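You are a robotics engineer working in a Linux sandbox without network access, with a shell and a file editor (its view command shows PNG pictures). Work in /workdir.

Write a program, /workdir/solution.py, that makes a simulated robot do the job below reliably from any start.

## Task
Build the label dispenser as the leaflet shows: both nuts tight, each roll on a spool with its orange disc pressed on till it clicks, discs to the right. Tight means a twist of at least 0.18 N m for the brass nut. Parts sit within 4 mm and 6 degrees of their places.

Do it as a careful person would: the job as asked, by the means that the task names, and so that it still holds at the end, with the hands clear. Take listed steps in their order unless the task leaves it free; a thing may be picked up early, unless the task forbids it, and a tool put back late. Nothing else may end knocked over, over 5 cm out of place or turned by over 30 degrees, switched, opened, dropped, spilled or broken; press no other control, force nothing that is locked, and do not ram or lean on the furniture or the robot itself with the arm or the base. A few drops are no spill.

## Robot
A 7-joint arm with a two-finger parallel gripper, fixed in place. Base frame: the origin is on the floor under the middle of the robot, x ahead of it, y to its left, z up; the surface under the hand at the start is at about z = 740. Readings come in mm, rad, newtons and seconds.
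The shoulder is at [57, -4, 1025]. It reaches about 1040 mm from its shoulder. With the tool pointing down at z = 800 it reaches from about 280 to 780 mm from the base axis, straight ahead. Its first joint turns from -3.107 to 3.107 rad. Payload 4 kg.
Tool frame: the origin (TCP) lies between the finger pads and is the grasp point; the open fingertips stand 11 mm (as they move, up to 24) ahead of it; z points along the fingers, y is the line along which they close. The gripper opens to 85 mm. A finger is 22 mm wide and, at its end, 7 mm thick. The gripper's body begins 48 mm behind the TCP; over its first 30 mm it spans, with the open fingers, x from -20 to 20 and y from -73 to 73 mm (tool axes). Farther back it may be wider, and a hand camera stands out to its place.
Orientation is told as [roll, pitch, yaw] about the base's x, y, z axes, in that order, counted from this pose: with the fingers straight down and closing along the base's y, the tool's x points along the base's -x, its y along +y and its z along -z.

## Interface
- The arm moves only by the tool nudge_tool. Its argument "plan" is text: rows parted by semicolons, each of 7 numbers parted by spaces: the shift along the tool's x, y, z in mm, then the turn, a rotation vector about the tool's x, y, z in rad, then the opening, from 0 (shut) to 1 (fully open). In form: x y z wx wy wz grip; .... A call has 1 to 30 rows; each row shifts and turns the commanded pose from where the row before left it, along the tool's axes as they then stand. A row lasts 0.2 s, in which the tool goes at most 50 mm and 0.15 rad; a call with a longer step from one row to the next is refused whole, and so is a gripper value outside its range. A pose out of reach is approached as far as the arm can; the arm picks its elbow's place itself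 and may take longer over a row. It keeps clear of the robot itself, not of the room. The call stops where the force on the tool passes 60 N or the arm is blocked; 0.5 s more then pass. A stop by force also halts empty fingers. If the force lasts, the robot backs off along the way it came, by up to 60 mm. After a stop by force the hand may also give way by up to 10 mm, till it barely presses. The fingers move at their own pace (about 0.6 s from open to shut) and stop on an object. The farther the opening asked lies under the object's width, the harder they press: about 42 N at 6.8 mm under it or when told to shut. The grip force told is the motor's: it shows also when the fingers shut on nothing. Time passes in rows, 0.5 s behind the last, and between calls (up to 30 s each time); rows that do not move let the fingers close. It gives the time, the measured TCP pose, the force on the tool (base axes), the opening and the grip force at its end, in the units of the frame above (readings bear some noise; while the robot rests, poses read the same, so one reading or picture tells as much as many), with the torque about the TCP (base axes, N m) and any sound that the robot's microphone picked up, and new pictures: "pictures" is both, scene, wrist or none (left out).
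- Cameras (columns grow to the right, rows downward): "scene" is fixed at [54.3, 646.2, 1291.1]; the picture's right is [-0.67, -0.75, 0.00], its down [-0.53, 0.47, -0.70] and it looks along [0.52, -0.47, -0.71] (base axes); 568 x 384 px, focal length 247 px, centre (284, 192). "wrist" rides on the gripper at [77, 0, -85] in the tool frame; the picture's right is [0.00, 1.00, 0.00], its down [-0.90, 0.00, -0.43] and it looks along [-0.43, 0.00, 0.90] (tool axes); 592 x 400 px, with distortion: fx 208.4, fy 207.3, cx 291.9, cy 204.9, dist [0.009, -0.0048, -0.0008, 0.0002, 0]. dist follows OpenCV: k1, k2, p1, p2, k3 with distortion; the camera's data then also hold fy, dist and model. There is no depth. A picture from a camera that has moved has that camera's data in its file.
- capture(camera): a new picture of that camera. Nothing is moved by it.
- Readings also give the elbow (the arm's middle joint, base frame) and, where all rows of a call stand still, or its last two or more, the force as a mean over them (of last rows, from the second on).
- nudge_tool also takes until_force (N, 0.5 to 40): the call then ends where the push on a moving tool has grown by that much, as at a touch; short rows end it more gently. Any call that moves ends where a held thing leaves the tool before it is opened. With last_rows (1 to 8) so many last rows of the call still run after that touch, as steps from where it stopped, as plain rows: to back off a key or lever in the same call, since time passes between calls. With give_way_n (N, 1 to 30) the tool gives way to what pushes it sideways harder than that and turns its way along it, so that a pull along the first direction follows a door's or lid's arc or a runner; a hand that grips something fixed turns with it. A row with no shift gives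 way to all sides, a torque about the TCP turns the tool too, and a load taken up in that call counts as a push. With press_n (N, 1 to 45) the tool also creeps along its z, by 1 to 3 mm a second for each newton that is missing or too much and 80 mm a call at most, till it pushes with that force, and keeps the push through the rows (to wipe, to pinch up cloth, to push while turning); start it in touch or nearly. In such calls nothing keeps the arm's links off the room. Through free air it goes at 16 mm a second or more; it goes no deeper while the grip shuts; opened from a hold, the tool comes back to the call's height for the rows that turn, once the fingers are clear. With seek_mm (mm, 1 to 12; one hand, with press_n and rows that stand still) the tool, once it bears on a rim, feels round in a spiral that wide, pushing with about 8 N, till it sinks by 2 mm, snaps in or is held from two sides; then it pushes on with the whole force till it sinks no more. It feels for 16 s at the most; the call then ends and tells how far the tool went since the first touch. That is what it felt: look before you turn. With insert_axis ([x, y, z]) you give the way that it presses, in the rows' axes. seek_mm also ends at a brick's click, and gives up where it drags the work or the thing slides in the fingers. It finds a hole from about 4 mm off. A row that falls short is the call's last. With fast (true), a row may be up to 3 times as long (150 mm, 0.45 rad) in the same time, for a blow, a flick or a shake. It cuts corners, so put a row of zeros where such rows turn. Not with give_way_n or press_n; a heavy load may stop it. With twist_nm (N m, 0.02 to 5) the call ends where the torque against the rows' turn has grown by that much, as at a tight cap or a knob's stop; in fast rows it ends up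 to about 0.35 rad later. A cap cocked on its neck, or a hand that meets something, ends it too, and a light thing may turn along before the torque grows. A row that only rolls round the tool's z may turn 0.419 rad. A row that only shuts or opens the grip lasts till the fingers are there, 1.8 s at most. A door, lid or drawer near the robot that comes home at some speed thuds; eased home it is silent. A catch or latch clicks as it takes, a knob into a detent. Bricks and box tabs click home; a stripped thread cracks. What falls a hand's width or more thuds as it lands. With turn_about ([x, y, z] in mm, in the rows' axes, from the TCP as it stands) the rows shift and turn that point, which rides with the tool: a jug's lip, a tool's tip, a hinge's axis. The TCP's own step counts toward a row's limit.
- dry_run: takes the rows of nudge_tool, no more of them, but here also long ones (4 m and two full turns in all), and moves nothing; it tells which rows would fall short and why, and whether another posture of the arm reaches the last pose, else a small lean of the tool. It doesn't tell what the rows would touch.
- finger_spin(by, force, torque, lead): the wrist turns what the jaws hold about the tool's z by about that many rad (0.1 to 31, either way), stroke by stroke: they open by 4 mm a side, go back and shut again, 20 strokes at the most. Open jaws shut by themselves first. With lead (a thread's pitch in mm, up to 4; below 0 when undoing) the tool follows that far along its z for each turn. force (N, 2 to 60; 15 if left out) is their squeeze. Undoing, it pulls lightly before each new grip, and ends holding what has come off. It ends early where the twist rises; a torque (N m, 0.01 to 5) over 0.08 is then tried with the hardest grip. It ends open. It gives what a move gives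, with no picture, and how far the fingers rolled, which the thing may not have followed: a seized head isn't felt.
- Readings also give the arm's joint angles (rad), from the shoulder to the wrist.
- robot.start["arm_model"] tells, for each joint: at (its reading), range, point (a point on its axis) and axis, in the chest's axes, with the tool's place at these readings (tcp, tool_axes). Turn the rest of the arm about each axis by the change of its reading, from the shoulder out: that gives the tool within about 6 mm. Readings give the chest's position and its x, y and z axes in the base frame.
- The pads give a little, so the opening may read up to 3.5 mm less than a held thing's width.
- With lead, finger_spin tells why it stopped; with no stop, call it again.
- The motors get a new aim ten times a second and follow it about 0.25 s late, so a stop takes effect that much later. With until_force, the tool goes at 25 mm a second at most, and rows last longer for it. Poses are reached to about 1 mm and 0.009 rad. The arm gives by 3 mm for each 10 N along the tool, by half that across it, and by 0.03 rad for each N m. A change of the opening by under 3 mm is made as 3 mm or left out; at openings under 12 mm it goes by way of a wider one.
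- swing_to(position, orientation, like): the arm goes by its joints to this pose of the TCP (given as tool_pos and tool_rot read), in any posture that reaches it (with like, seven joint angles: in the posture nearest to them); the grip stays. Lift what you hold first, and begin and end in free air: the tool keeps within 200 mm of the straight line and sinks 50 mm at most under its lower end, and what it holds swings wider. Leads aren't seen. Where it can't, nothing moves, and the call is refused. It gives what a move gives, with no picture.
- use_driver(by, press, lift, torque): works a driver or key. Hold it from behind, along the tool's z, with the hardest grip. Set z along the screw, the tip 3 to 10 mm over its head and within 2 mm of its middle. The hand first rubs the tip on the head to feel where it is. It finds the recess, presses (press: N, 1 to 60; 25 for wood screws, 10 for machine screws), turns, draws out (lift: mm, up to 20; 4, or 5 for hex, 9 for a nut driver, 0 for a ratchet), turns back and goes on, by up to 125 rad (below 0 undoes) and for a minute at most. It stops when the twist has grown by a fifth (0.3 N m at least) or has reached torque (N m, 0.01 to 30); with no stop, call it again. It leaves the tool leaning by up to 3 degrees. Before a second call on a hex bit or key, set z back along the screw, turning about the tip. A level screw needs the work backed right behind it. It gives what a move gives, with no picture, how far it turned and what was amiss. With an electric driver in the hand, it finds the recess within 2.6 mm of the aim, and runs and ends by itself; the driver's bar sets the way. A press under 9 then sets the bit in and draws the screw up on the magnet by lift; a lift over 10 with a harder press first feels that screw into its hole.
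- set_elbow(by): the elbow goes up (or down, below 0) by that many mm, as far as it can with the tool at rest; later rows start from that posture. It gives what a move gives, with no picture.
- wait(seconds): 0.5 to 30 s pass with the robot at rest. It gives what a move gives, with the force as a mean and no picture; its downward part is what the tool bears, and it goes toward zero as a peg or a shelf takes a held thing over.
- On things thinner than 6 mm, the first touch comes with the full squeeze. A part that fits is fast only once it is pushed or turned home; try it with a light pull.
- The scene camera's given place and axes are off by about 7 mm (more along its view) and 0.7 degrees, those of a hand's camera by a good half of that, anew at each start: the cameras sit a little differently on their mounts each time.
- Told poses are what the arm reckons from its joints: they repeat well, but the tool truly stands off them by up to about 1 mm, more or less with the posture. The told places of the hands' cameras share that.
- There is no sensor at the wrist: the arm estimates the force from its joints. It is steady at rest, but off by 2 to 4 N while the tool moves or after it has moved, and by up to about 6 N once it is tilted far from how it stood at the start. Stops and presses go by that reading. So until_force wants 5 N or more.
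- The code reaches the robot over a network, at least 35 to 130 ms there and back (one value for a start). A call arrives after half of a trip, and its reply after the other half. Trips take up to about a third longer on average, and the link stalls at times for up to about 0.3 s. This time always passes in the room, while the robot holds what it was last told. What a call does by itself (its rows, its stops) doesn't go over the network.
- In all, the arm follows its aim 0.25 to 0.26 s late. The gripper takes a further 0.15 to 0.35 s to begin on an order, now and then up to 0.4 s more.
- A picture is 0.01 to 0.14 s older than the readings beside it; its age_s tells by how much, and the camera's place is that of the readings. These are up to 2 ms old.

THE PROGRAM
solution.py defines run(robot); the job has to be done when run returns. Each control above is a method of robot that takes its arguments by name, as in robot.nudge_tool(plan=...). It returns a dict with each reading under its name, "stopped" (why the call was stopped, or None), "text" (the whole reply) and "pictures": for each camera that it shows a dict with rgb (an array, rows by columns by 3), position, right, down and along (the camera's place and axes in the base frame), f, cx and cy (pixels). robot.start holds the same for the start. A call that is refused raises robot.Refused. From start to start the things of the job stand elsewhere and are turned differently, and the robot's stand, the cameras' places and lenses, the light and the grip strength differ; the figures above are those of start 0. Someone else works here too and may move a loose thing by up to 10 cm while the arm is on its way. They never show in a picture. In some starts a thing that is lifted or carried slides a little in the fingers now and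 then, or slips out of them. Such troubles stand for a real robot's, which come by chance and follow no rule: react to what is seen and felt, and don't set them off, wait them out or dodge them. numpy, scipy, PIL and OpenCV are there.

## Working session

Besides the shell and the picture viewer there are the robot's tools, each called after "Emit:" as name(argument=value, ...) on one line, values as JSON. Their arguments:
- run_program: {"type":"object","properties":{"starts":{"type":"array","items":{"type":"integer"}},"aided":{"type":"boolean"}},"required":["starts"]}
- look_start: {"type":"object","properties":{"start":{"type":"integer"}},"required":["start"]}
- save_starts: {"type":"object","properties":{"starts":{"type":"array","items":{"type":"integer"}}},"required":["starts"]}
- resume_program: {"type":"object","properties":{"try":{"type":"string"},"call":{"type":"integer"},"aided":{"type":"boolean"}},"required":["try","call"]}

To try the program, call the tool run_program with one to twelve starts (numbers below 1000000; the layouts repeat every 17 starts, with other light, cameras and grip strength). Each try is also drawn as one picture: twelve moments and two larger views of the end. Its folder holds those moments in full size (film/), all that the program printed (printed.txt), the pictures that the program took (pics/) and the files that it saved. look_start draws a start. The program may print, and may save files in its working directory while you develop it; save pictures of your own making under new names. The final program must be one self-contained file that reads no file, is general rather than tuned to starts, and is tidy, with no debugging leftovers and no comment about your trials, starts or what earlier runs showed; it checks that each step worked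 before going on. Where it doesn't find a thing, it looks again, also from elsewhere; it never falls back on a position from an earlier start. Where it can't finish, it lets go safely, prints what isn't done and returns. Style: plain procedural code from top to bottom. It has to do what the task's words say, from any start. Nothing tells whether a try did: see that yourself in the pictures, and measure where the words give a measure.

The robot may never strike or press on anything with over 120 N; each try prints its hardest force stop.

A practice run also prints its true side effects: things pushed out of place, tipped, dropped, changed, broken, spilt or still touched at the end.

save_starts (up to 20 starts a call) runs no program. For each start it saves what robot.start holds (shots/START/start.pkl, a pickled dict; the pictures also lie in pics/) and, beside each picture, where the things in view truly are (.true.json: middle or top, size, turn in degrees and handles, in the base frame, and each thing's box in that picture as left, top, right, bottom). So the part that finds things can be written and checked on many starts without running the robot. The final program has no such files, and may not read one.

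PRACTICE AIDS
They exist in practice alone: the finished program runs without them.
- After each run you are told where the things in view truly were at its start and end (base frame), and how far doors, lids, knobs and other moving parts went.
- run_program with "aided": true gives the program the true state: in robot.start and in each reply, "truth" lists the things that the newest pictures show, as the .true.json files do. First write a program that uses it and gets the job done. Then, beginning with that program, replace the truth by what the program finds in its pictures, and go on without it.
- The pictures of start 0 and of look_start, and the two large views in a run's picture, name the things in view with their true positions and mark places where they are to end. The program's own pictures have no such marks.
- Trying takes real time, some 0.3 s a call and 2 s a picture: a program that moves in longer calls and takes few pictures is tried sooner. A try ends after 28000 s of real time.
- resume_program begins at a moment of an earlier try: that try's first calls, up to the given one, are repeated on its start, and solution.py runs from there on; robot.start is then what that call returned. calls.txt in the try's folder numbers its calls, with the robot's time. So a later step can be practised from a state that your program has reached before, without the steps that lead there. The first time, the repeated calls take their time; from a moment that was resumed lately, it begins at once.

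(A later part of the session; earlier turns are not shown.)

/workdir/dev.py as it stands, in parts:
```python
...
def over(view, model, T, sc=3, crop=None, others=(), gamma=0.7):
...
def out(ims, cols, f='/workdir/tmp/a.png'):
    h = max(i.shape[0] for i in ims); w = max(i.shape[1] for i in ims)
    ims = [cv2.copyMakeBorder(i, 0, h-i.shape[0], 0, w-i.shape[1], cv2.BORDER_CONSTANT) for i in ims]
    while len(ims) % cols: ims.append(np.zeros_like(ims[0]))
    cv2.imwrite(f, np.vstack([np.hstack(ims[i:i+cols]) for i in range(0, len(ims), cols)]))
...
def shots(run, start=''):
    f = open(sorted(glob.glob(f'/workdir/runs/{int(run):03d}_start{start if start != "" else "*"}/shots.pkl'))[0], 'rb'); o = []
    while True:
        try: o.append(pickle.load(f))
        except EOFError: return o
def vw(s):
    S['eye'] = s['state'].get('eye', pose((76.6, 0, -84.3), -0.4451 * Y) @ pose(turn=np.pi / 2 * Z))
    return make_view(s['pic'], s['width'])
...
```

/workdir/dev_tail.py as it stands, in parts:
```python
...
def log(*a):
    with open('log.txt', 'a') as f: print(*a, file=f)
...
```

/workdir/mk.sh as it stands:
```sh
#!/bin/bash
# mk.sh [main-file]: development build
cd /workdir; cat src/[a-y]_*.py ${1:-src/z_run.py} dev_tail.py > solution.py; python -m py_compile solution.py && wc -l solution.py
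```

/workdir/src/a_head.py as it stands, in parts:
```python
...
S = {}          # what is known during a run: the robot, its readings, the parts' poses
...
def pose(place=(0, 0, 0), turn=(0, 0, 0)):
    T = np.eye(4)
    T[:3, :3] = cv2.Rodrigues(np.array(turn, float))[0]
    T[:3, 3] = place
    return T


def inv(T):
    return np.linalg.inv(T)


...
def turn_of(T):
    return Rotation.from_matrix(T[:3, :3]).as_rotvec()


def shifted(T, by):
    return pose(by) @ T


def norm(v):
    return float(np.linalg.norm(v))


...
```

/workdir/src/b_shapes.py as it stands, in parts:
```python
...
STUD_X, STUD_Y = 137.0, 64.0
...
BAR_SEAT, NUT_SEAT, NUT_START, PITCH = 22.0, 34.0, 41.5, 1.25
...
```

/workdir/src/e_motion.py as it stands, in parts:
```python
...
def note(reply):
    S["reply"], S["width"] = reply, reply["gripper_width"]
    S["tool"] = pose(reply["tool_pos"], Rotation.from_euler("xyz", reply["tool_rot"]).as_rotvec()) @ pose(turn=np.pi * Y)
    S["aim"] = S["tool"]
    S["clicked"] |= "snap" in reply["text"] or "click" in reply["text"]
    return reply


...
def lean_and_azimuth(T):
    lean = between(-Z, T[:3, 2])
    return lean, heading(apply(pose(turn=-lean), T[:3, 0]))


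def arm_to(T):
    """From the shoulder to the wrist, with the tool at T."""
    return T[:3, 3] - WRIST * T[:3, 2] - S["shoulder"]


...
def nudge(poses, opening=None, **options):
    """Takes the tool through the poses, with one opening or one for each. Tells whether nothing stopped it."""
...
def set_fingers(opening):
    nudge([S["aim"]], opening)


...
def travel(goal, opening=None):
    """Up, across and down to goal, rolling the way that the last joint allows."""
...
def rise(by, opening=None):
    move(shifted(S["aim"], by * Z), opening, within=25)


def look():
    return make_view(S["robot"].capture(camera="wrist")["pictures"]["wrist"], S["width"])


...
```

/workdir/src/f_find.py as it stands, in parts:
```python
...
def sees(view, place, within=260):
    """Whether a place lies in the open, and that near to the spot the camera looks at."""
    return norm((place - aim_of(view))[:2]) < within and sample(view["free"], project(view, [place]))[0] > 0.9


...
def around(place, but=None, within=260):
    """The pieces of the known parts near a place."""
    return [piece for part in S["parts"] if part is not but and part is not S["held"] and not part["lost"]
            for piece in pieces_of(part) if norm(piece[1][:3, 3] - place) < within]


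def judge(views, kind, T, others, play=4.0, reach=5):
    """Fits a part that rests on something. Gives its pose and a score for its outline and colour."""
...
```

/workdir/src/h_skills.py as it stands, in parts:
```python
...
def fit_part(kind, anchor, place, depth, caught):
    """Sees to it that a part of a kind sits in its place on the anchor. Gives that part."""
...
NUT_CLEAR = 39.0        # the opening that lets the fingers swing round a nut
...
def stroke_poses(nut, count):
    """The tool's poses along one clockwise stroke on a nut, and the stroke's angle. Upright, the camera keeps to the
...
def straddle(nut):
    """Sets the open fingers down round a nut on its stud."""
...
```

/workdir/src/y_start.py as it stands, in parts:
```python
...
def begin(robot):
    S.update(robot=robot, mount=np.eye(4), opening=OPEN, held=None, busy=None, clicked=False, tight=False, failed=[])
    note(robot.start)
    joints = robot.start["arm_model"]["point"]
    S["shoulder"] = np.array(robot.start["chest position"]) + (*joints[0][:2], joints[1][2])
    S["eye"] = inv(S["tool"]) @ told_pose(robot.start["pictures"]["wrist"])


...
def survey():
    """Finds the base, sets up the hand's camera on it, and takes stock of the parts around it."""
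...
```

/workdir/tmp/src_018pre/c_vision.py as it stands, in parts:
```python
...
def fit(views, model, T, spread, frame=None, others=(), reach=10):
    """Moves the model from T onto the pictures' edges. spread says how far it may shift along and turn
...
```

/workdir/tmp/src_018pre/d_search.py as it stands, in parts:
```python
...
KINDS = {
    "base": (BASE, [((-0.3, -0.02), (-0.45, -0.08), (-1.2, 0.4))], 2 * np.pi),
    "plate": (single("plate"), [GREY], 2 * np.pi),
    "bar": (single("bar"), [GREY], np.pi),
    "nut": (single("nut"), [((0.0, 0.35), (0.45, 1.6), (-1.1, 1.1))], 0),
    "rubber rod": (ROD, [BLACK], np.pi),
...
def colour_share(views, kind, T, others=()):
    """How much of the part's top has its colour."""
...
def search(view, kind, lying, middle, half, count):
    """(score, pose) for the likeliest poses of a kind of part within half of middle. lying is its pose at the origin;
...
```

```bash
cd /workdir && grep -n "run_down>screw" runs/018_start19/log.txt | cut -c1-210 | sed 's/fit_nuts>run_down>//' | head -30; grep -n "run_down" runs/018_start19/log.txt | grep -v screw | cut -c1-250; sed -n '/follow base \[-4.   -4.19/,+1p' runs/018_start19/log.txt | cut -c1-200
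```

```text
328:#207 screw 30  t407 [514.8, 554.0, 810.9] F [-2.6, 0.5, 1.9] M [0.36, 0.07, 0.05] w 30.0 41.2 q [ 1.1  1.2  0.6  0.8 -0.5  1.2 -0.6]  
330:#208 screw 30  t414 [514.0, 553.8, 809.8] F [-4.8, -0.5, 1.8] M [0.15, 0.3, -0.05] w 30.0 40.3 q [ 1.1  1.2  0.6  0.8 -0.5  1.2 -0.6]  
332:#209 screw 30  t423 [514.5, 554.1, 809.3] F [-9.4, 1.4, 1.3] M [0.22, -0.01, 0.01] w 30.0 40.8 q [ 1.1  1.2  0.6  0.8 -0.5  1.2 -0.6]  
334:#210 screw 30  t431 [515.3, 554.9, 809.5] F [-8.4, 2.4, 2.4] M [0.15, 0.1, 0.14] w 29.2 40.9 q [ 1.1  1.2  0.6  0.8 -0.5  1.2 -0.6]  
336:#211 screw 30  t439 [516.7, 555.6, 809.4] F [-7.5, 5.2, 2.4] M [-0.08, 0.15, -0.03] w 29.2 40.9 q [ 1.1  1.2  0.6  0.8 -0.4  1.2 -0.6]  
338:#212 screw 30  t448 [514.7, 555.7, 808.4] F [-9.3, 6.9, 2.4] M [0.06, -0.05, -0.03] w 29.6 40.5 q [ 1.1  1.2  0.6  0.8 -0.4  1.2 -0.6]  
340:#213 screw 30  t456 [517.8, 555.2, 808.2] F [-5.2, 11.2, 0.3] M [0.35, 0.08, 0.22] w 29.2 40.8 q [ 1.1  1.1  0.5  0.8 -0.4  1.2 -0.6]  
342:#214 screw 30  t464 [515.1, 553.8, 808.8] F [-7.8, 9.5, 1.1] M [0.3, 0.14, 0.32] w 27.6 40.7 q [ 1.1  1.1  0.5  0.8 -0.4  1.2 -0.6]  
344:#215 screw 30  t473 [517.9, 552.2, 807.7] F [-5.7, 8.8, 0.7] M [0.25, 0.01, 0.24] w 27.6 40.9 q [ 1.1  1.1  0.5  0.8 -0.4  1.2 -0.6]  
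346:#216 screw 30  t481 [520.5, 552.2, 808.6] F [1.0, 10.1, 1.5] M [0.31, -0.02, 0.07] w 29.2 40.6 q [ 1.1  1.1  0.5  0.8 -0.3  1.2 -0.7]  
348:#217 screw 30  t489 [518.2, 552.0, 807.7] F [1.7, 8.3, 1.7] M [0.22, 0.03, 0.23] w 29.2 40.8 q [ 1.1  1.1  0.5  0.8 -0.3  1.2 -0.7]  
350:#218 screw 30  t497 [519.0, 551.6, 806.7] F [4.2, 7.4, 1.1] M [0.28, -0.07, 0.05] w 29.2 41.2 q [ 1.1  1.1  0.4  0.8 -0.3  1.2 -0.7]  
352:#219 screw 30  t506 [519.9, 551.4, 807.1] F [6.1, 5.0, 2.4] M [0.06, -0.29, -0.02] w 28.9 40.9 q [ 1.1  1.1  0.4  0.8 -0.3  1.2 -0.7]  
354:#220 screw 30  t514 [518.4, 550.8, 806.0] F [7.7, 2.7, 0.8] M [0.17, -0.15, -0.06] w 28.9 40.9 q [ 1.1  1.1  0.4  0.8 -0.3  1.2 -0.7]  
356:#221 screw 30  t522 [519.3, 550.5, 806.3] F [7.4, -1.0, 2.1] M [0.06, -0.16, 0.01] w 28.9 40.7 q [ 1.1  1.1  0.4  0.8 -0.3  1.2 -0.7]  
358:#222 screw 30  t530 [519.1, 549.8, 805.4] F [8.9, -4.8, 3.0] M [0.05, 0.06, -0.01] w 28.9 40.9 q [ 1.1  1.1  0.4  0.8 -0.3  1.1 -0.7]  
360:#223 screw 30  t539 [517.9, 548.9, 804.6] F [10.4, -11.0, 4.2] M [-0.24, 0.07, -0.03] w 28.9 41.0 q [ 1.1  1.1  0.4  0.8 -0.3  1.2 -0.7]  
362:#224 screw 30  t547 [515.9, 553.2, 804.1] F [6.6, -12.7, 4.2] M [0.15, 0.1, 0.22] w 26.8 41.4 q [ 1.1  1.1  0.4  0.8 -0.2  1.2 -0.7]  
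364:#225 screw 30  t556 [517.3, 553.3, 805.1] F [8.3, -10.3, 1.7] M [-0.03, 0.04, 0.17] w 26.8 40.8 q [ 1.1  1.1  0.4  0.8 -0.2  1.1 -0.7]  
366:#226 screw 30  t564 [516.5, 553.2, 804.3] F [7.7, -9.5, 2.9] M [-0.13, 0.11, 0.13] w 27.2 40.9 q [ 1.1  1.1  0.4  0.8 -0.2  1.1 -0.7]  
368:#227 screw 30  t572 [516.2, 553.2, 804.0] F [7.0, -10.3, 2.2] M [-0.09, -0.31, 0.05] w 27.2 40.6 q [ 1.   1.1  0.4  0.8 -0.2  1.2 -0.7]  
370:#228 screw 30  t580 [515.6, 553.2, 803.9] F [7.1, -10.0, 2.5] M [0.09, 0.18, 0.12] w 27.9 40.5 q [ 1.1  1.1  0.4  0.8 -0.2  1.2 -0.7]  
372:#229 screw 30  t589 [516.1, 553.3, 803.9] F [5.7, -9.8, 2.7] M [-0.32, 0.08, 0.13] w 27.9 40.7 q [ 1.1  1.1  0.4  0.8 -0.2  1.1 -0.7]  
374:#230 screw>set_fingers 1  t590 [516.3, 553.3, 803.9] F [0.5, 1.2, 1.2] M [-0.21, 0.16, -0.03] w 39.3 0.1 q [ 1.1  1.1  0.4  0.8 -0.2  1.1 -0.7]  
322:#202 fit_nuts>run_down>straddle>look_from>travel 9  t394 [489.8, 550.9, 848.0] F [1.2, 0.6, 1.4] M [-0.02, 0.14, 0.04] w 85.2 0.0 q [ 1.2  1.1  0.6  0.9 -0.4  1.2 -0.6]  
323:#203 fit_nuts>run_down>straddle>look_from>look PIC 65
325:#204 fit_nuts>run_down>straddle>move 2  t396 [517.2, 553.6, 840.2] F [-0.8, 0.0, 0.0] M [0.0, -0.22, -0.07] w 39.3 0.0 q [ 1.1  1.1  0.6  0.7 -0.4  1.2 -0.6]  
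326:#205 fit_nuts>run_down>straddle>move 2  t396 [517.4, 553.4, 825.4] F [0.3, 0.1, 0.6] M [0.07, -0.08, 0.21] w 39.3 0.1 q [ 1.1  1.1  0.6  0.7 -0.5  1.2 -0.6]  
327:#206 fit_nuts>run_down>straddle>lower 8 {'until_force': 6} t399 [517.1, 554.0, 810.6] F [0.6, 0.9, 1.5] M [-0.03, 0.02, -0.12] w 39.3 0.1 q [ 1.1  1.2  0.6  0.8 -0.5  1.2 -0.6]  
375:#231 fit_nuts>run_down>rise>move 2  t591 [507.3, 563.0, 838.3] F [-0.1, -0.3, -0.3] M [0.13, -0.06, 0.01] w 39.3 0.0 q [ 1.1  1.1  0.4  0.7 -0.2  1.2 -0.7]  
follow base [-4.   -4.19  0.   -0.51] 0.67
#362 fit_nuts>tighten>straddle>move 2  t979 [689.1, 351.1, 832.9] F [-0.2, 0.4, 0.8] M [0.12, -0.14, -0.05] w 38.7 0.0 q [ 0.6  1.1  0.3  0.7 -0.1  1.2 -0.7]  
```

```bash
cd /workdir && for r in 017_start* 018_start*; do :; done; for d in runs/01[4-8]_start*; do echo $d $(grep "^stroke" $d/log.txt | python3 -c "
import sys,re,numpy as np
F=[[float(x) for x in re.findall(r'-?\d+\.?\d*',l)] for l in sys.stdin]
F=np.array([f for f in F if len(f)==5])
if len(F): print(len(F), np.round(np.percentile(np.hypot(F[:,1],F[:,2]),[50,90,100]),1), F[:,4].min())
") $(grep "^holding" $d/log.txt | awk '{printf "%s ", $2}'); done
```

```text
runs/014_start17
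runs/014_start19
runs/015_start17
runs/015_start34
runs/015_start36
runs/015_start53
runs/016_start17
runs/016_start20
runs/016_start21
runs/016_start53
runs/017_start18 22 [ 4.9 12. 15.6] 14.8
runs/017_start22
runs/017_start24 78 [ 4.5 11.1 14.9] 0.0 0.03 0.01 0.06 0.34 0.34 0.3 0.35 0.36
runs/017_start26
runs/018_start19 76 [ 8.5 14.2 17.1] 0.0 0.1 -0.04 -0.02 0.08 -0.12 0.07 0.38 0.09 0.2 0.43
runs/018_start22
runs/018_start26 44 [ 6.3 12.9 13.4] 28.8 0.01 0.42 0.28 0.31
runs/018_start27 49 [ 3.5 7.8 10.9] 28.8 0.35 0.34 0.37
```

```bash
cd /workdir && cat > x5.py <<'EOF'
def rep(tag, goal):
    r = S['reply']
    log('X', tag, 'miss', S['tool'][:3, 3] - goal[:3, 3], np.degrees(turn_of(S['tool'] @ inv(goal))), 'F', r['force'], 'M', r['wrist_torque'], 'w', S['width'], 'q', np.round(r['joint angles'], 2))
def base_truth():
    look(); log('X base', [(x['centre'], x['yaw']) for x in S['truth'] if 'base' in x['name'] or 'nut' in x['name']])
def sink(nut, sweep): nut["T"] = shifted(nut["T"], -PITCH * sweep / (2 * np.pi) * Z)
def plain_stroke(nut, tag):
    poses, sweep = stroke_poses(nut, 15)
    nudge([S["aim"]] + poses[-2::-1] + poses, [NUT_CLEAR] * 15 + [0] * 15); rep(tag, poses[-1]); sink(nut, sweep)
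def split_stroke(nut, tag, **opt):
    poses, sweep = stroke_poses(nut, 15)
    nudge([S["aim"]] + poses[-2::-1], NUT_CLEAR); rep(tag + ' back', poses[0]); f0 = np.array(S['reply']['force'])
    set_fingers(0); rep(tag + ' shut', poses[0])
    nudge(poses[1:], **opt); rep(tag + ' end ', poses[-1]); f = np.array(S['reply']['force']); end = S['tool']
    set_fingers(NUT_CLEAR); rep(tag + ' open', poses[-1]); sink(nut, sweep)
    return f - S['reply']['force'], end[:3, 3] - poses[-1][:3, 3]
def run(robot):
    import os
    log('cwd', os.getcwd())
    begin(robot); survey()
    for k, x in enumerate((-STUD_X, STUD_X)):
        nut = fit_part("nut", S["base"], pose((x, STUD_Y, NUT_START)), 4, 2.2)
        poses = [shifted(T, 40 * Z) for T in stroke_poses(nut, 15)[0]]
        log('X tilt', np.degrees(norm(lean_and_azimuth(poses[0])[0])), [round(norm(arm_to(T))) for T in poses[::7]])
        travel(poses[-1], NUT_CLEAR); rep('air start', poses[-1])
        for _ in range(3):
            nudge([S["aim"]] + poses[-2::-1] + poses); rep('air', poses[-1])
        for _ in range(2):
            note(robot.nudge_tool(plan='0 0 0 0 0 0 0.46')); rep('zero', poses[-1])
        for part in (poses[-2:6:-1], poses[6::-1], poses[1:8], poses[8:]):
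            nudge(part); rep('half', part[-1])
        for variant in (('plain', 'force', 'way'), ('way', 'force', 'plain'))[k]:
            straddle(nut); base_truth()
            for _ in range(6):
                if variant == 'plain': plain_stroke(nut, 'plain')
                elif variant == 'force':
                    f, miss = split_stroke(nut, 'force'); nut['T'] = shifted(nut['T'], 0.06 * f * (1, 1, 0))
                else:
                    f, miss = split_stroke(nut, 'way', give_way_n=4)
            set_fingers(NUT_CLEAR); base_truth(); rise(35)
EOF
./mk.sh x5.py
```

```text
1767 solution.py
```

Emit:
run_program(starts=[19,22,28,17], aided=true)

```text
start 19: the program ran to its end; ended at 550 s after 239 calls; force stops 0; side effects: none; picture: runs/019_start19/film.png
truly, at the start (base frame, mm): dispenser base middle [570.0, 412.0, 763.0], turned -45.0 degrees; side plate middle [328.0, 686.0, 769.0], turned -35.0 degrees; side plate middle [349.0, 628.0, 769.0], turned -40.0 degrees; side plate middle [406.0, 601.0, 769.0], turned -42.0 degrees; side plate middle [442.0, 586.0, 769.0], turned -45.0 degrees; locking bar middle [473.0, 309.0, 746.0], turned -39.0 degrees; steel rod middle [395.0, 281.0, 757.0], turned 47.0 degrees; rubber rod middle [365.0, 248.0, 757.0], turned 47.0 degrees; spool middle [608.0, 160.0, 780.0], turned -45.0 degrees; red label roll middle [811.0, 95.0, 760.0], turned -53.0 degrees; spool middle [672.0, 223.0, 780.0], turned -45.0 degrees; yellow label roll middle [869.0, 269.0, 760.0], turned -58.0 degrees; spool middle [735.0, 287.0, 780.0], turned -45.0 degrees; blue label roll middle [685.0, -13.0, 760.0], turned -104.0 degrees; brass nut middle [198.0, 489.0, 747.0], turned -18.0 degrees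; brass nut middle [204.0, 391.0, 747.0], turned 147.0 degrees
truly, at the end (base frame, mm): dispenser base middle [570.0, 412.0, 763.0], turned -46.0 degrees; side plate middle [328.0, 686.0, 769.0], turned -35.0 degrees; side plate middle [349.0, 628.0, 769.0], turned -40.0 degrees; side plate middle [406.0, 601.0, 769.0], turned -42.0 degrees; side plate middle [442.0, 586.0, 769.0], turned -45.0 degrees; locking bar middle [473.0, 309.0, 746.0], turned -39.0 degrees; steel rod middle [395.0, 281.0, 757.0], turned 47.0 degrees; rubber rod middle [365.0, 248.0, 757.0], turned 47.0 degrees; spool middle [608.0, 160.0, 780.0], turned -45.0 degrees; red label roll middle [811.0, 95.0, 760.0], turned -53.0 degrees; spool middle [672.0, 223.0, 780.0], turned -45.0 degrees; yellow label roll middle [869.0, 269.0, 760.0], turned -58.0 degrees; spool middle [735.0, 287.0, 780.0], turned -45.0 degrees; blue label roll middle [685.0, -13.0, 760.0], turned -104.0 degrees; brass nut middle [520.0, 555.0, 784.0], turned 169.0 degrees; brass nut middle [712.0, 359.0, 783.0], turned -57.0 degrees

start 22: the program ran to its end; ended at 546 s after 231 calls; force stops 0; side effects: none; picture: runs/019_start22/film.png
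truly, at the start (base frame, mm): dispenser base middle [522.0, 472.0, 763.0], turned -39.0 degrees; side plate middle [299.0, 698.0, 769.0], turned -48.0 degrees; side plate middle [343.0, 678.0, 769.0], turned -43.0 degrees; side plate middle [361.0, 633.0, 769.0], turned -47.0 degrees; side plate middle [388.0, 603.0, 769.0], turned -47.0 degrees; locking bar middle [403.0, 373.0, 746.0], turned -41.0 degrees; steel rod middle [361.0, 337.0, 757.0], turned 49.0 degrees; rubber rod middle [332.0, 304.0, 757.0], turned 49.0 degrees; spool middle [602.0, 218.0, 780.0], turned -41.0 degrees; red label roll middle [762.0, 188.0, 760.0], turned -57.0 degrees; spool middle [660.0, 286.0, 780.0], turned -41.0 degrees; yellow label roll middle [856.0, 358.0, 760.0], turned -43.0 degrees; spool middle [719.0, 354.0, 780.0], turned -41.0 degrees; blue label roll middle [725.0, 112.0, 760.0], turned 35.0 degrees; brass nut middle [158.0, 539.0, 747.0], turned 132.0 degrees; brass nut middle [187.0, 435.0, 747.0], turned -46.0 degrees
truly, at the end (base frame, mm): dispenser base middle [522.0, 472.0, 763.0], turned -39.0 degrees; side plate middle [299.0, 698.0, 769.0], turned -48.0 degrees; side plate middle [343.0, 678.0, 769.0], turned -43.0 degrees; side plate middle [361.0, 633.0, 769.0], turned -47.0 degrees; side plate middle [388.0, 603.0, 769.0], turned -47.0 degrees; locking bar middle [403.0, 373.0, 746.0], turned -41.0 degrees; steel rod middle [361.0, 337.0, 757.0], turned 49.0 degrees; rubber rod middle [332.0, 304.0, 757.0], turned 49.0 degrees; spool middle [602.0, 218.0, 780.0], turned -41.0 degrees; red label roll middle [762.0, 188.0, 760.0], turned -57.0 degrees; spool middle [660.0, 286.0, 780.0], turned -41.0 degrees; yellow label roll middle [856.0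, 358.0, 760.0], turned -43.0 degrees; spool middle [719.0, 354.0, 780.0], turned -41.0 degrees; brass nut middle [669.0, 434.0, 783.0], turned -67.0 degrees; brass nut middle [457.0, 608.0, 784.0], turned 177.0 degrees; clip disc middle [204.0, 595.0, 748.0], turned 179.0 degrees

start 28: the program ran to its end; ended at 562 s after 231 calls; force stops 0; side effects: none; picture: runs/019_start28/film.png
truly, at the start (base frame, mm): dispenser base middle [562.0, 438.0, 763.0], turned -43.0 degrees; side plate middle [350.0, 694.0, 769.0], turned -37.0 degrees; side plate middle [383.0, 653.0, 769.0], turned -46.0 degrees; side plate middle [377.0, 585.0, 769.0], turned -50.0 degrees; side plate middle [429.0, 575.0, 769.0], turned -43.0 degrees; locking bar middle [474.0, 317.0, 746.0], turned -43.0 degrees; steel rod middle [423.0, 281.0, 757.0], turned 37.0 degrees; rubber rod middle [388.0, 254.0, 757.0], turned 37.0 degrees; spool middle [623.0, 169.0, 780.0], turned -43.0 degrees; red label roll middle [784.0, 129.0, 760.0], turned 25.0 degrees; spool middle [685.0, 234.0, 780.0], turned -43.0 degrees; yellow label roll middle [817.0, 223.0, 760.0], turned -145.0 degrees; spool middle [747.0, 299.0, 780.0], turned -43.0 degrees; blue label roll middle [752.0, 31.0, 760.0], turned 130.0 degrees; brass nut middle [154.0, 488.0, 747.0], turned 89.0 degrees; brass nut middle [256.0, 378.0, 747.0], turned 22.0 degrees
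truly, at the end (base frame, mm): dispenser base middle [564.0, 439.0, 763.0], turned -44.0 degrees; side plate middle [350.0, 694.0, 769.0], turned -37.0 degrees; side plate middle [383.0, 653.0, 769.0], turned -46.0 degrees; side plate middle [377.0, 585.0, 769.0], turned -50.0 degrees; side plate middle [429.0, 575.0, 769.0], turned -43.0 degrees; locking bar middle [474.0, 317.0, 746.0], turned -43.0 degrees; steel rod middle [423.0, 281.0, 757.0], turned 37.0 degrees; rubber rod middle [388.0, 254.0, 757.0], turned 37.0 degrees; spool middle [623.0, 169.0, 780.0], turned -43.0 degrees; red label roll middle [784.0, 129.0, 760.0], turned 25.0 degrees; spool middle [685.0, 234.0, 780.0], turned -43.0 degrees; yellow label roll middle [817.0, 223.0, 760.0], turned -145.0 degrees; spool middle [747.0, 299.0, 780.0], turned -43.0 degrees; blue label roll middle [752.0, 31.0, 760.0], turned 130.0 degrees; brass nut middle [707.0, 391.0, 783.0], turned -102.0 degrees; brass nut middle [509.0, 580.0, 784.0], turned -36.0 degrees

start 17: the program ran to its end; ended at 550 s after 235 calls; force stops 0; side effects: none; picture: runs/019_start17/film.png
truly, at the start (base frame, mm): dispenser base middle [469.0, 405.0, 763.0], turned -45.0 degrees; side plate middle [187.0, 609.0, 769.0], turned -41.0 degrees; side plate middle [239.0, 585.0, 769.0], turned -57.0 degrees; side plate middle [288.0, 559.0, 769.0], turned -45.0 degrees; side plate middle [312.0, 528.0, 769.0], turned -52.0 degrees; locking bar middle [371.0, 298.0, 746.0], turned -36.0 degrees; steel rod middle [339.0, 210.0, 757.0], turned 41.0 degrees; rubber rod middle [306.0, 181.0, 757.0], turned 41.0 degrees; spool middle [510.0, 150.0, 780.0], turned -48.0 degrees; red label roll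 middle [649.0, 35.0, 760.0], turned 129.0 degrees; spool middle [576.0, 210.0, 780.0], turned -48.0 degrees; yellow label roll middle [709.0, 153.0, 760.0], turned 80.0 degrees; spool middle [643.0, 270.0, 780.0], turned -48.0 degrees; blue label roll middle [540.0, 46.0, 760.0], turned 162.0 degrees; brass nut middle [38.0, 452.0, 747.0], turned 39.0 degrees; brass nut middle [204.0, 301.0, 747.0], turned -89.0 degrees
truly, at the end (base frame, mm): dispenser base middle [471.0, 408.0, 763.0], turned -46.0 degrees; side plate middle [187.0, 609.0, 769.0], turned -41.0 degrees; side plate middle [239.0, 585.0, 769.0], turned -57.0 degrees; side plate middle [288.0, 559.0, 769.0], turned -45.0 degrees; side plate middle [312.0, 528.0, 769.0], turned -52.0 degrees; locking bar middle [371.0, 298.0, 746.0], turned -36.0 degrees; steel rod middle [339.0, 210.0, 757.0], turned 41.0 degrees; rubber rod middle [306.0, 181.0, 757.0], turned 41.0 degrees; spool middle [510.0, 150.0, 780.0], turned -48.0 degrees; red label roll middle [649.0, 35.0, 760.0], turned 129.0 degrees; spool middle [576.0, 210.0, 780.0], turned -48.0 degrees; yellow label roll middle [709.0, 153.0, 760.0], turned 80.0 degrees; spool middle [643.0, 270.0, 780.0], turned -48.0 degrees; blue label roll middle [540.0, 46.0, 760.0], turned 162.0 degrees; brass nut middle [613.0, 354.0, 782.0], turned -116.0 degrees; brass nut middle [422.0, 551.0, 782.0], turned 163.0 degrees
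```

```bash
cd /workdir && grep "^cwd" runs/019_start19/log.txt; grep "^X" runs/019_start19/log.txt | sed 's/^X //; s/ q \[.*//; s/  */ /g' | head -75
```

```text
cwd /workdir/runs/019_start19
tilt 9.999999999999998 [692, 676, 692]
air start miss [-0.21 0.11 -0.11] [-0.01 0.09 -0.28] F [-0.4, -0.7, 0.8] M [0.21, -0.14, 0.05] w 39.3
air miss [-1.01 -0.39 -0.51] [ 0.03 -0.2 -0.05] F [-0.3, -0.1, 0.5] M [0.05, -0.11, 0.01] w 39.3
air miss [-0.91 -0.29 -0.11] [-0.27 -0.12 0.18] F [0.6, 0.6, 1.5] M [0.01, 0.01, -0.02] w 39.3
air miss [-0.61 -0.59 0.39] [-0.01 0.09 0. ] F [-0.1, 0.6, 0.3] M [-0.04, -0.15, 0.11] w 39.3
zero miss [-0.41 -0.79 0.09] [-0.01 0.09 0.23] F [-0.1, 0.6, 0.2] M [-0.04, -0.15, 0.1] w 39.3
zero miss [-0.41 -0.79 0.39] [-0.01 0.09 0.23] F [-0.2, 0.6, 0.2] M [-0.03, -0.16, 0.1] w 39.3
half miss [-0.31 -0.02 -0.01] [0.13 0.11 0.09] F [-0.3, 0.3, 0.3] M [0.07, 0.04, -0.17] w 39.3
half miss [-0.16 -0.04 0.19] [ 0.05 -0.39 -0.18] F [0.5, 0.0, 0.7] M [0.11, 0.04, -0.06] w 39.3
half miss [-0.01 -0.62 0.29] [-0.08 0.22 -0.03] F [-0.5, 1.0, 0.2] M [-0.09, -0.17, -0.19] w 39.3
half miss [-0.61 -0.09 -0.91] [ 0.02 -0.2 -0.28] F [0.8, 0.0, 1.0] M [0.05, -0.04, -0.02] w 39.3
base [([570.0, 412.0, 763.0], -46.0), ([520.0, 555.0, 789.0], -87.0), ([204.0, 391.0, 747.0], 147.0)]
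plain miss [ 0.06 0.22 -0.41] [-0.01 0.09 0.2 ] F [1.0, 1.1, 0.6] M [0.12, 0.02, -0.1] w 28.9
plain miss [-1.04 0.02 1.09] [0.21 0.12 0.01] F [-0.3, 2.9, 0.5] M [0.1, 0.06, -0.13] w 29.2
plain miss [-1.44 -0.08 -0.51] [-0.05 0.37 0.08] F [-1.3, 0.9, 0.4] M [0.21, 0.14, 0.03] w 29.6
plain miss [-1.24 0.02 -0.12] [ 0. -0.03 0.08] F [-3.0, 2.1, 0.5] M [0.03, -0.14, -0.04] w 30.0
plain miss [-1.74 0.12 0.48] [-0.08 0.19 0.02] F [-2.7, 0.0, -0.1] M [0.5, 0.13, 0.08] w 30.0
plain miss [-1.64 -0.18 -0.02] [-0.12 0.07 0.29] F [-5.9, 1.6, 2.0] M [0.02, -0.05, 0.05] w 29.6
base [([570.0, 412.0, 763.0], -46.0), ([520.0, 555.0, 787.0], 120.0), ([204.0, 391.0, 747.0], 147.0)]
base [([570.0, 412.0, 763.0], -46.0), ([520.0, 555.0, 787.0], 120.0), ([204.0, 391.0, 747.0], 147.0)]
force back miss [-0.03 -0.77 -0.22] [-0.08 -0.12 0.13] F [0.0, 0.4, 1.1] M [0.0, -0.04, -0.19] w 39.3
force shut miss [ 0.07 -0.87 -0.22] [-0.08 -0.12 0.07] F [0.2, 0.4, 1.3] M [-0.01, -0.07, -0.19] w 29.2
force end miss [-0.67 -0.32 -0.32] [-0.13 0.13 0.07] F [0.6, 1.0, 1.5] M [0.04, 0.05, -0.07] w 29.2
force open miss [-0.17 -0.22 -0.02] [-0.13 0.13 0.07] F [-0.7, 0.4, 1.4] M [0.0, -0.02, 0.12] w 39.3
force back miss [ 0.69 -0.91 -0.42] [ 0.03 0. -0.13] F [-0.9, -0.2, 1.1] M [0.22, -0.12, -0.15] w 39.3
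force shut miss [ 0.29 -0.61 -0.32] [ 0.03 0. -0.13] F [-1.0, -0.5, 1.2] M [0.27, -0.1, -0.16] w 29.2
force end miss [-0.15 0.04 -0.52] [-0.1 -0.1 0.19] F [1.8, -2.3, 0.3] M [0.23, -0.1, 0.01] w 29.2
force open miss [-1.45 1.04 0.08] [ 0.01 -0.08 0.21] F [-0.3, 0.5, 0.2] M [0.06, -0.06, 0.08] w 39.3
force back miss [-0.03 -0.74 -0.02] [ 0.04 -0.22 -0.16] F [0.8, 0.1, 1.1] M [0.01, 0.17, 0.03] w 39.3
force shut miss [-0.13 -0.84 0.08] [ 0.03 -0.11 -0.25] F [0.3, -0.2, 1.2] M [0.0, 0.19, 0.03] w 29.6
force end miss [-0.68 -0.19 -0.12] [0.18 0.34 0.27] F [-0.6, 1.3, 0.4] M [0.21, -0.02, -0.01] w 29.6
force open miss [ 0.12 -0.29 -0.02] [0.07 0.33 0.25] F [0.8, -0.5, 0.8] M [0.16, 0.04, -0.04] w 39.6
force back miss [ 0.85 -1.35 -0.03] [-0.08 -0.23 -0.28] F [0.6, -0.1, 1.6] M [0.01, 0.17, -0.08] w 39.6
force shut miss [ 0.05 -0.95 0.17] [-0.08 -0.12 0.14] F [0.1, -0.8, 1.9] M [0.05, 0.21, -0.08] w 29.6
force end miss [-1.09 -0.1 -0.13] [-0.15 0.3 0.14] F [0.0, -2.3, 2.2] M [-0.12, 0.1, 0.07] w 29.6
force open miss [-0.89 0.8 0.57] [-0.04 0.31 0.16] F [0.9, 0.6, 2.0] M [-0.18, 0.03, 0.05] w 38.7
force back miss [-0.09 -0.77 -0.43] [-0.19 -0.18 -0.15] F [-0.3, 1.0, 0.9] M [0.07, -0.08, -0.03] w 38.7
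force shut miss [ 0.01 -0.07 1.27] [ 0.2 -0.1 -0.14] F [0.0, 2.1, 2.9] M [0.12, -0.08, -0.07] w 30.0
force end miss [0.16 0.18 0.97] [ 0.01 -0.08 0.22] F [2.5, 0.1, 4.8] M [0.1, -0.01, 0.03] w 30.0
force open miss [-0.74 -0.42 -1.53] [-0.18 0.07 0.08] F [1.2, -0.1, 1.5] M [0.1, 0.26, 0.04] w 38.7
force back miss [-0.07 0.11 -0.13] [ 0.09 -0.16 0.03] F [0.3, -0.3, 0.9] M [0.21, 0.02, 0.05] w 38.7
force shut miss [0.03 0.11 0.17] [ 0.09 -0.16 0.03] F [0.3, -0.7, 0.9] M [0.21, -0.02, 0.03] w 30.0
force end miss [-0.02 0.27 -0.23] [-0.12 0.07 0.04] F [-0.4, 0.6, 1.1] M [0.14, -0.14, 0.05] w 30.0
force open miss [ 0.08 0.27 -0.13] [-0.12 0.07 0.04] F [-0.1, 0.1, 1.3] M [0.15, -0.14, 0.04] w 38.7
base [([570.0, 412.0, 763.0], -46.0), ([520.0, 555.0, 785.0], -35.0), ([204.0, 391.0, 747.0], 147.0)]
base [([570.0, 412.0, 763.0], -46.0), ([520.0, 555.0, 785.0], -35.0), ([204.0, 391.0, 747.0], 147.0)]
way back miss [ 0.33 -0.42 0.17] [ 0.32 -0.15 0.01] F [0.4, 1.0, 1.0] M [-0.09, 0.08, 0.05] w 39.6
way shut miss [-0.27 -0.32 0.17] [ 0.32 -0.09 -0.1 ] F [-1.2, 0.5, 1.7] M [-0.07, 0.19, 0.03] w 29.6
way end miss [-1.12 -0.07 -0.13] [ 0.04 -0.31 -0.02] F [0.6, 1.3, 1.3] M [0.09, 0.03, -0.04] w 29.6
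way open miss [-0.42 -0.67 -0.13] [ 0.04 -0.31 -0.02] F [0.6, 0.7, 0.9] M [-0.06, 0.03, 0.01] w 38.7
way back miss [-0.27 -0.62 0.37] [-0.14 -0.01 0.04] F [0.5, 0.5, 1.2] M [-0.11, 0.15, 0.21] w 38.7
way shut miss [-0.47 -0.52 1.27] [0.08 0. 0.04] F [-1.3, 0.6, 2.5] M [-0.2, 0.3, 0.21] w 29.2
way end miss [-1.82 0.13 0.37] [ 0.74 -1.84 -0.15] F [-2.2, 0.1, 0.9] M [0.09, -0.13, -0.08] w 29.2
way open miss [-0.92 -0.37 0.37] [ 0.63 -1.85 -0.17] F [0.2, -0.1, 0.0] M [0.16, -0.23, -0.13] w 39.3
way back miss [ 1.53 -1.22 -0.53] [ 0.27 -0.21 -0.12] F [1.3, 0.3, 1.8] M [0.12, 0.27, -0.03] w 39.3
way shut miss [-0.27 -1.22 -0.43] [ 0.24 0.3 -0.14] F [-0.9, 0.4, 1.7] M [0.12, 0.35, -0.05] w 29.2
way end miss [-1.82 -0.07 -0.63] [ 0.29 -0.05 0.2 ] F [-1.8, 1.0, 0.4] M [-0.05, 0.02, 0.03] w 29.2
way open miss [-0.22 -0.07 0.37] [ 0.44 -0.32 0.22] F [0.2, 0.5, 1.2] M [0.05, 0.0, -0.08] w 39.3
way back miss [ 0.73 -1.02 -0.54] [ 0.02 0.11 -0.17] F [0.2, 0.6, 0.6] M [0.05, 0.15, 0.11] w 39.3
way shut miss [-0.37 -0.42 0.16] [-0.1 0.22 -0.04] F [-1.1, 0.8, 0.6] M [-0.01, 0.26, 0.15] w 29.6
way end miss [-1.22 0.23 -0.34] [-0.05 -0.5 0.13] F [-2.0, 0.0, 1.4] M [-0.01, -0.06, -0.03] w 29.2
way open miss [ 0.18 0.03 -0.44] [-0.05 -0.5 0.13] F [1.1, 0.3, 1.1] M [0.06, 0.02, -0.02] w 39.3
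way back miss [-0.57 -0.82 0.56] [-0.08 -0.23 -0.29] F [0.8, 0.0, 0.7] M [0.05, 0.25, 0.06] w 39.3
way shut miss [-0.47 -0.92 0.56] [-0.08 -0.23 -0.29] F [0.8, -0.3, 0.9] M [0.04, 0.24, 0.06] w 29.6
way end miss [-1.42 0.23 0.26] [-0.03 -0.2 -0.03] F [-2.8, 0.3, 0.3] M [0.14, 0.04, 0.07] w 29.6
way open miss [-0.02 0.03 0.46] [ 0.2 -0.69 -0. ] F [0.0, 0.7, -0.5] M [0.05, -0.13, -0.06] w 39.6
way back miss [-0.27 -0.72 -0.54] [-0.22 0.21 0.08] F [-0.3, 0.7, 0.1] M [-0.12, -0.07, -0.08] w 39.6
way shut miss [-0.07 -0.92 -0.34] [-0.21 0.21 -0.04] F [-0.4, 0.6, 0.4] M [-0.11, -0.09, -0.06] w 30.0
way end miss [-1.42 0.23 -0.54] [0.16 0.05 0.29] F [-2.5, 0.7, 0.8] M [0.02, 0.0, -0.07] w 30.0
way open miss [-0.32 -0.27 -0.04] [0.16 0.05 0.18] F [-0.2, 1.1, 0.3] M [-0.19, -0.15, 0.02] w 38.7
base [([570.0, 412.0, 763.0], -46.0), ([520.0, 555.0, 784.0], 169.0), ([204.0, 391.0, 747.0], 147.0)]
tilt 10.0 [716, 700, 716]
air start miss [ 0.07 -0.09 -0.01] [-0.43 -0.1 -0.13] F [0.5, 0.1, 1.1] M [-0.03, -0.08, -0.09] w 39.3
air miss [ 0.57 -0.39 0.19] [ 0.22 -0.26 -0.01] F [-0.3, -0.1, 1.5] M [0.09, -0.09, 0.0] w 39.3
air miss [-0.83 0.11 0.19] [-0.03 0.33 0.09] F [0.0, 1.2, 1.5] M [-0.12, 0.03, -0.02] w 39.3
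```

```bash
cd /workdir && for s in 28 22 17; do echo == $s; grep "^X" runs/019_start$s/log.txt | sed 's/^X //; s/ q \[.*//; s/  */ /g' | python3 -c "
import sys,re
cur=None
for l in sys.stdin:
    t=l.split(' miss')[0].strip()
    if l.startswith('tilt'): print('\n'+l.strip(),end='')
    elif l.startswith('base'): print('\n  base',re.findall(r'-?\d+',l.replace('.0',''))[:4],end=''); 
    elif t in('plain','force end','way end'):
        F=re.search(r'F \[([^\]]*)\]',l).group(1).split(', '); m=re.search(r'miss \[([^\]]*)\]',l).group(1).split()
        print(f' {t[0]}({F[0]},{F[1]}|{float(m[0]):.1f},{float(m[1]):.1f})',end='')
print()
"; done
```

```text
== 28

tilt 10.0 [702, 686, 702]
  base ['563', '438', '763', '-43'] p(-1.4,-1.2|-0.8,0.1) p(-2.0,0.2|-1.2,0.2) p(-2.9,0.1|-1.6,-0.1) p(-4.3,-1.1|-2.1,-0.3) p(-6.3,-1.2|-1.9,0.0) p(-7.5,1.1|-0.1,1.0)
  base ['564', '439', '763', '-44']
  base ['564', '439', '763', '-44'] f(-1.1,0.5|-0.8,0.3) f(0.5,0.3|-0.5,0.1) f(-0.9,-0.3|-0.3,0.3) f(0.2,0.0|-1.0,0.2) f(0.2,0.4|-0.8,0.1) f(-0.3,1.1|-0.6,0.1)
  base ['564', '439', '763', '-44']
  base ['564', '439', '763', '-44'] w(-1.1,0.1|-0.7,0.1) w(0.9,0.0|-0.5,-0.2) w(0.6,-1.0|0.2,0.1) w(1.0,-0.1|-0.7,0.1) w(1.2,-1.9|-0.8,0.3) w(-0.8,-3.3|-1.3,0.4)
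  base ['564', '439', '763', '-44']
tilt 13.0 [715, 694, 715]
  base ['564', '439', '763', '-44'] w(-2.4,-1.5|-0.5,0.3) w(-4.0,-3.0|-1.0,0.4) w(-2.6,1.7|-0.8,0.3) w(-3.1,-0.6|-1.4,0.5) w(-2.9,0.6|-1.1,0.1) w(-3.3,0.3|-0.8,0.4)
  base ['564', '439', '763', '-44']
  base ['564', '439', '763', '-44'] f(0.4,-0.9|-0.8,0.3) f(-0.5,0.8|-0.4,-0.3) f(0.4,1.5|-0.7,-0.1) f(0.3,1.0|-0.2,-0.1) f(0.5,1.0|-0.3,-0.3) f(1.8,-1.5|-0.8,-0.2)
  base ['564', '439', '763', '-44']
  base ['564', '439', '763', '-44'] p(3.4,0.0|-0.1,0.1) p(-0.3,1.4|-1.4,0.4) p(-0.6,1.8|-1.0,0.4) p(-0.9,2.0|-1.8,0.5) p(-2.6,0.2|-2.8,0.7) p(-7.3,1.5|-1.3,0.3)
  base ['564', '439', '763', '-44']
== 22

tilt 10.000000000000002 [697, 681, 697]
  base ['522', '472', '763', '-39'] p(3.0,2.1|-0.1,0.6) p(3.8,2.7|-0.5,0.5) p(3.3,3.2|-0.8,0.1) p(2.9,3.5|-0.9,0.1) p(1.5,4.7|-2.1,-0.2) p(-3.0,1.6|-2.8,-0.2)
  base ['522', '472', '763', '-39']
  base ['522', '472', '763', '-39'] f(5.0,2.6|-0.2,0.1) f(-0.5,-3.8|-0.8,-0.2) f(0.2,1.5|-0.9,0.3) f(-0.7,1.1|-0.7,0.1) f(2.3,1.4|-0.8,0.2) f(1.0,3.6|-0.6,0.0)
  base ['522', '472', '763', '-39']
  base ['522', '472', '763', '-39'] w(1.5,2.6|-0.6,0.2) w(3.7,0.1|-0.2,0.2) w(2.2,0.5|-0.2,0.4) w(1.1,0.6|-0.7,-0.3) w(3.6,2.4|0.1,0.2) w(0.2,0.5|-0.1,-0.0)
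  base ['522', '472', '763', '-39']
tilt 10.000000000000002 [719, 703, 719]
  base ['522', '472', '763', '-39'] w(-1.3,-1.0|-1.4,0.7) w(-2.6,-1.2|-1.3,0.3) w(0.0,0.4|-0.9,0.4) w(-0.7,1.4|-0.6,0.6) w(1.7,0.6|0.1,0.3) w(1.2,0.4|-0.3,0.3)
  base ['522', '472', '763', '-39']
  base ['522', '472', '763', '-39'] f(1.3,-0.3|-0.6,0.5) f(1.3,0.1|-1.1,0.7) f(-1.9,2.2|-0.9,0.5) f(0.1,0.3|-0.6,0.6) f(0.0,0.7|-0.1,0.5) f(0.3,-2.7|-0.8,0.6)
  base ['522', '472', '763', '-39']
  base ['522', '472', '763', '-39'] p(1.5,2.1|-0.8,0.7) p(1.7,3.8|-0.7,0.7) p(-0.7,2.0|-1.4,0.5) p(-2.4,2.3|-1.9,0.6) p(-3.3,2.5|-1.8,0.6) p(-5.5,1.7|-2.0,0.6)
  base ['522', '472', '763', '-39']
== 17

tilt 8.592990582998207e-22 [668, 668, 668]
  base ['469', '405', '763', '-45'] p(-3.0,-5.6|-2.0,-2.8) p(-1.8,-5.3|-0.0,-1.3) p(-3.1,-6.2|0.6,-0.1) p(-3.8,-6.7|0.5,0.2) p(-1.2,-5.4|0.7,0.9) p(-2.4,-6.1|0.5,0.5)
  base ['470', '407', '763', '-46']
  base ['470', '407', '763', '-46'] f(0.7,-1.4|-0.5,-0.2) f(3.7,1.3|-0.4,-0.1) f(1.2,0.9|-0.3,0.2) f(-0.4,1.5|-0.4,0.3) f(1.5,1.0|-0.2,-0.0) f(1.7,0.2|-0.4,-0.6)
  base ['470', '407', '763', '-46']
  base ['470', '407', '763', '-46'] w(0.3,1.2|-0.1,0.5) w(-0.7,4.5|-0.1,0.9) w(2.0,0.8|-0.1,0.9) w(1.8,1.6|-0.5,0.1) w(1.0,0.4|-0.3,0.5) w(1.2,4.2|-0.5,0.5)
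  base ['470', '407', '763', '-46']
tilt 8.592990582998207e-22 [668, 668, 668]
  base ['470', '407', '763', '-46'] w(-1.2,-0.8|-1.4,-1.2) w(-0.8,-0.9|-1.6,-1.0) w(0.4,-1.3|-1.6,-1.5) w(-0.7,-1.4|-1.9,-2.0) w(-2.0,-1.4|-1.9,-2.9) w(-1.6,-1.6|-1.6,-1.9)
  base ['470', '407', '763', '-46']
  base ['470', '407', '763', '-46'] f(0.6,-0.7|-1.2,-1.6) f(-1.0,-0.9|-0.9,-0.9) f(1.2,-2.4|-0.8,-1.2) f(-0.8,0.8|-0.5,-0.3) f(0.9,3.5|-0.6,0.0) f(0.4,-1.2|-0.4,-0.1)
  base ['470', '407', '763', '-46']
  base ['470', '407', '763', '-46'] p(-2.6,-4.2|-0.8,-1.1) p(-3.6,-4.7|-0.9,-2.2) p(-4.4,-5.2|0.1,-0.9) p(-3.1,-2.8|0.6,1.2) p(-0.7,-3.2|0.5,0.8) p(1.2,-1.6|0.1,0.1)
  base ['471', '408', '763', '-46']
```

```bash
cd /workdir && cat > t26.py <<'EOF'
from dev import *
import sys
sh = shots(18, 27)
idx = [i for i, s in enumerate(sh) if s['name'].startswith('check_all>inspect>look_over')][:8]
print(idx)
S.update(sh[idx[-1]]['state']); views = [vw(sh[i]) for i in idx]
ims = []
for part in S['parts']:
    if part['fixed']: continue
    kind, place = part['kind'], part['T'][:3, 3]
    near = [v for v in views if sees(v, place)]; others = around(place, part)
    T, score = judge(near, kind, part['T'], others)
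    print(kind, len(near), round(score, 2), 'colour', round(colour_share(near, kind, T, others), 2), (inv(S['base']['T']) @ T)[:3, 3], [round(fit([v], KINDS[kind][0], T, np.zeros(6), others=others)[1], 2) for v in near])
    if kind in ('red unit', 'rubber rod'):
        ims += [over(v, KINDS[kind][0], T, 3, (480, 330), others) for v in near[:3]]
out(ims, 3)
EOF
python t26.py
```

```text
[114, 115, 116, 117, 118, 119, 120, 121]
rubber rod 4 0.44 colour 0.98 [ -1.56 -35.4   34.7 ] [0.38, 0.63, 0.28, 0.48]
steel rod 4 0.27 colour 0.71 [ -1.83 -64.03  34.7 ] [0.51, 0.33, 0.32, 0.26]
red unit 4 0.37 colour 0.58 [-102.46    5.46   54.  ] [0.57, 0.66, 0.67, 0.55]
yellow unit 4 0.35 colour 0.65 [-32.17   5.2   54.  ] [0.49, 0.59, 0.59, 0.47]
blue unit 4 0.28 colour 0.56 [37.09  5.17 54.  ] [0.5, 0.75, 0.35, 0.4]
```

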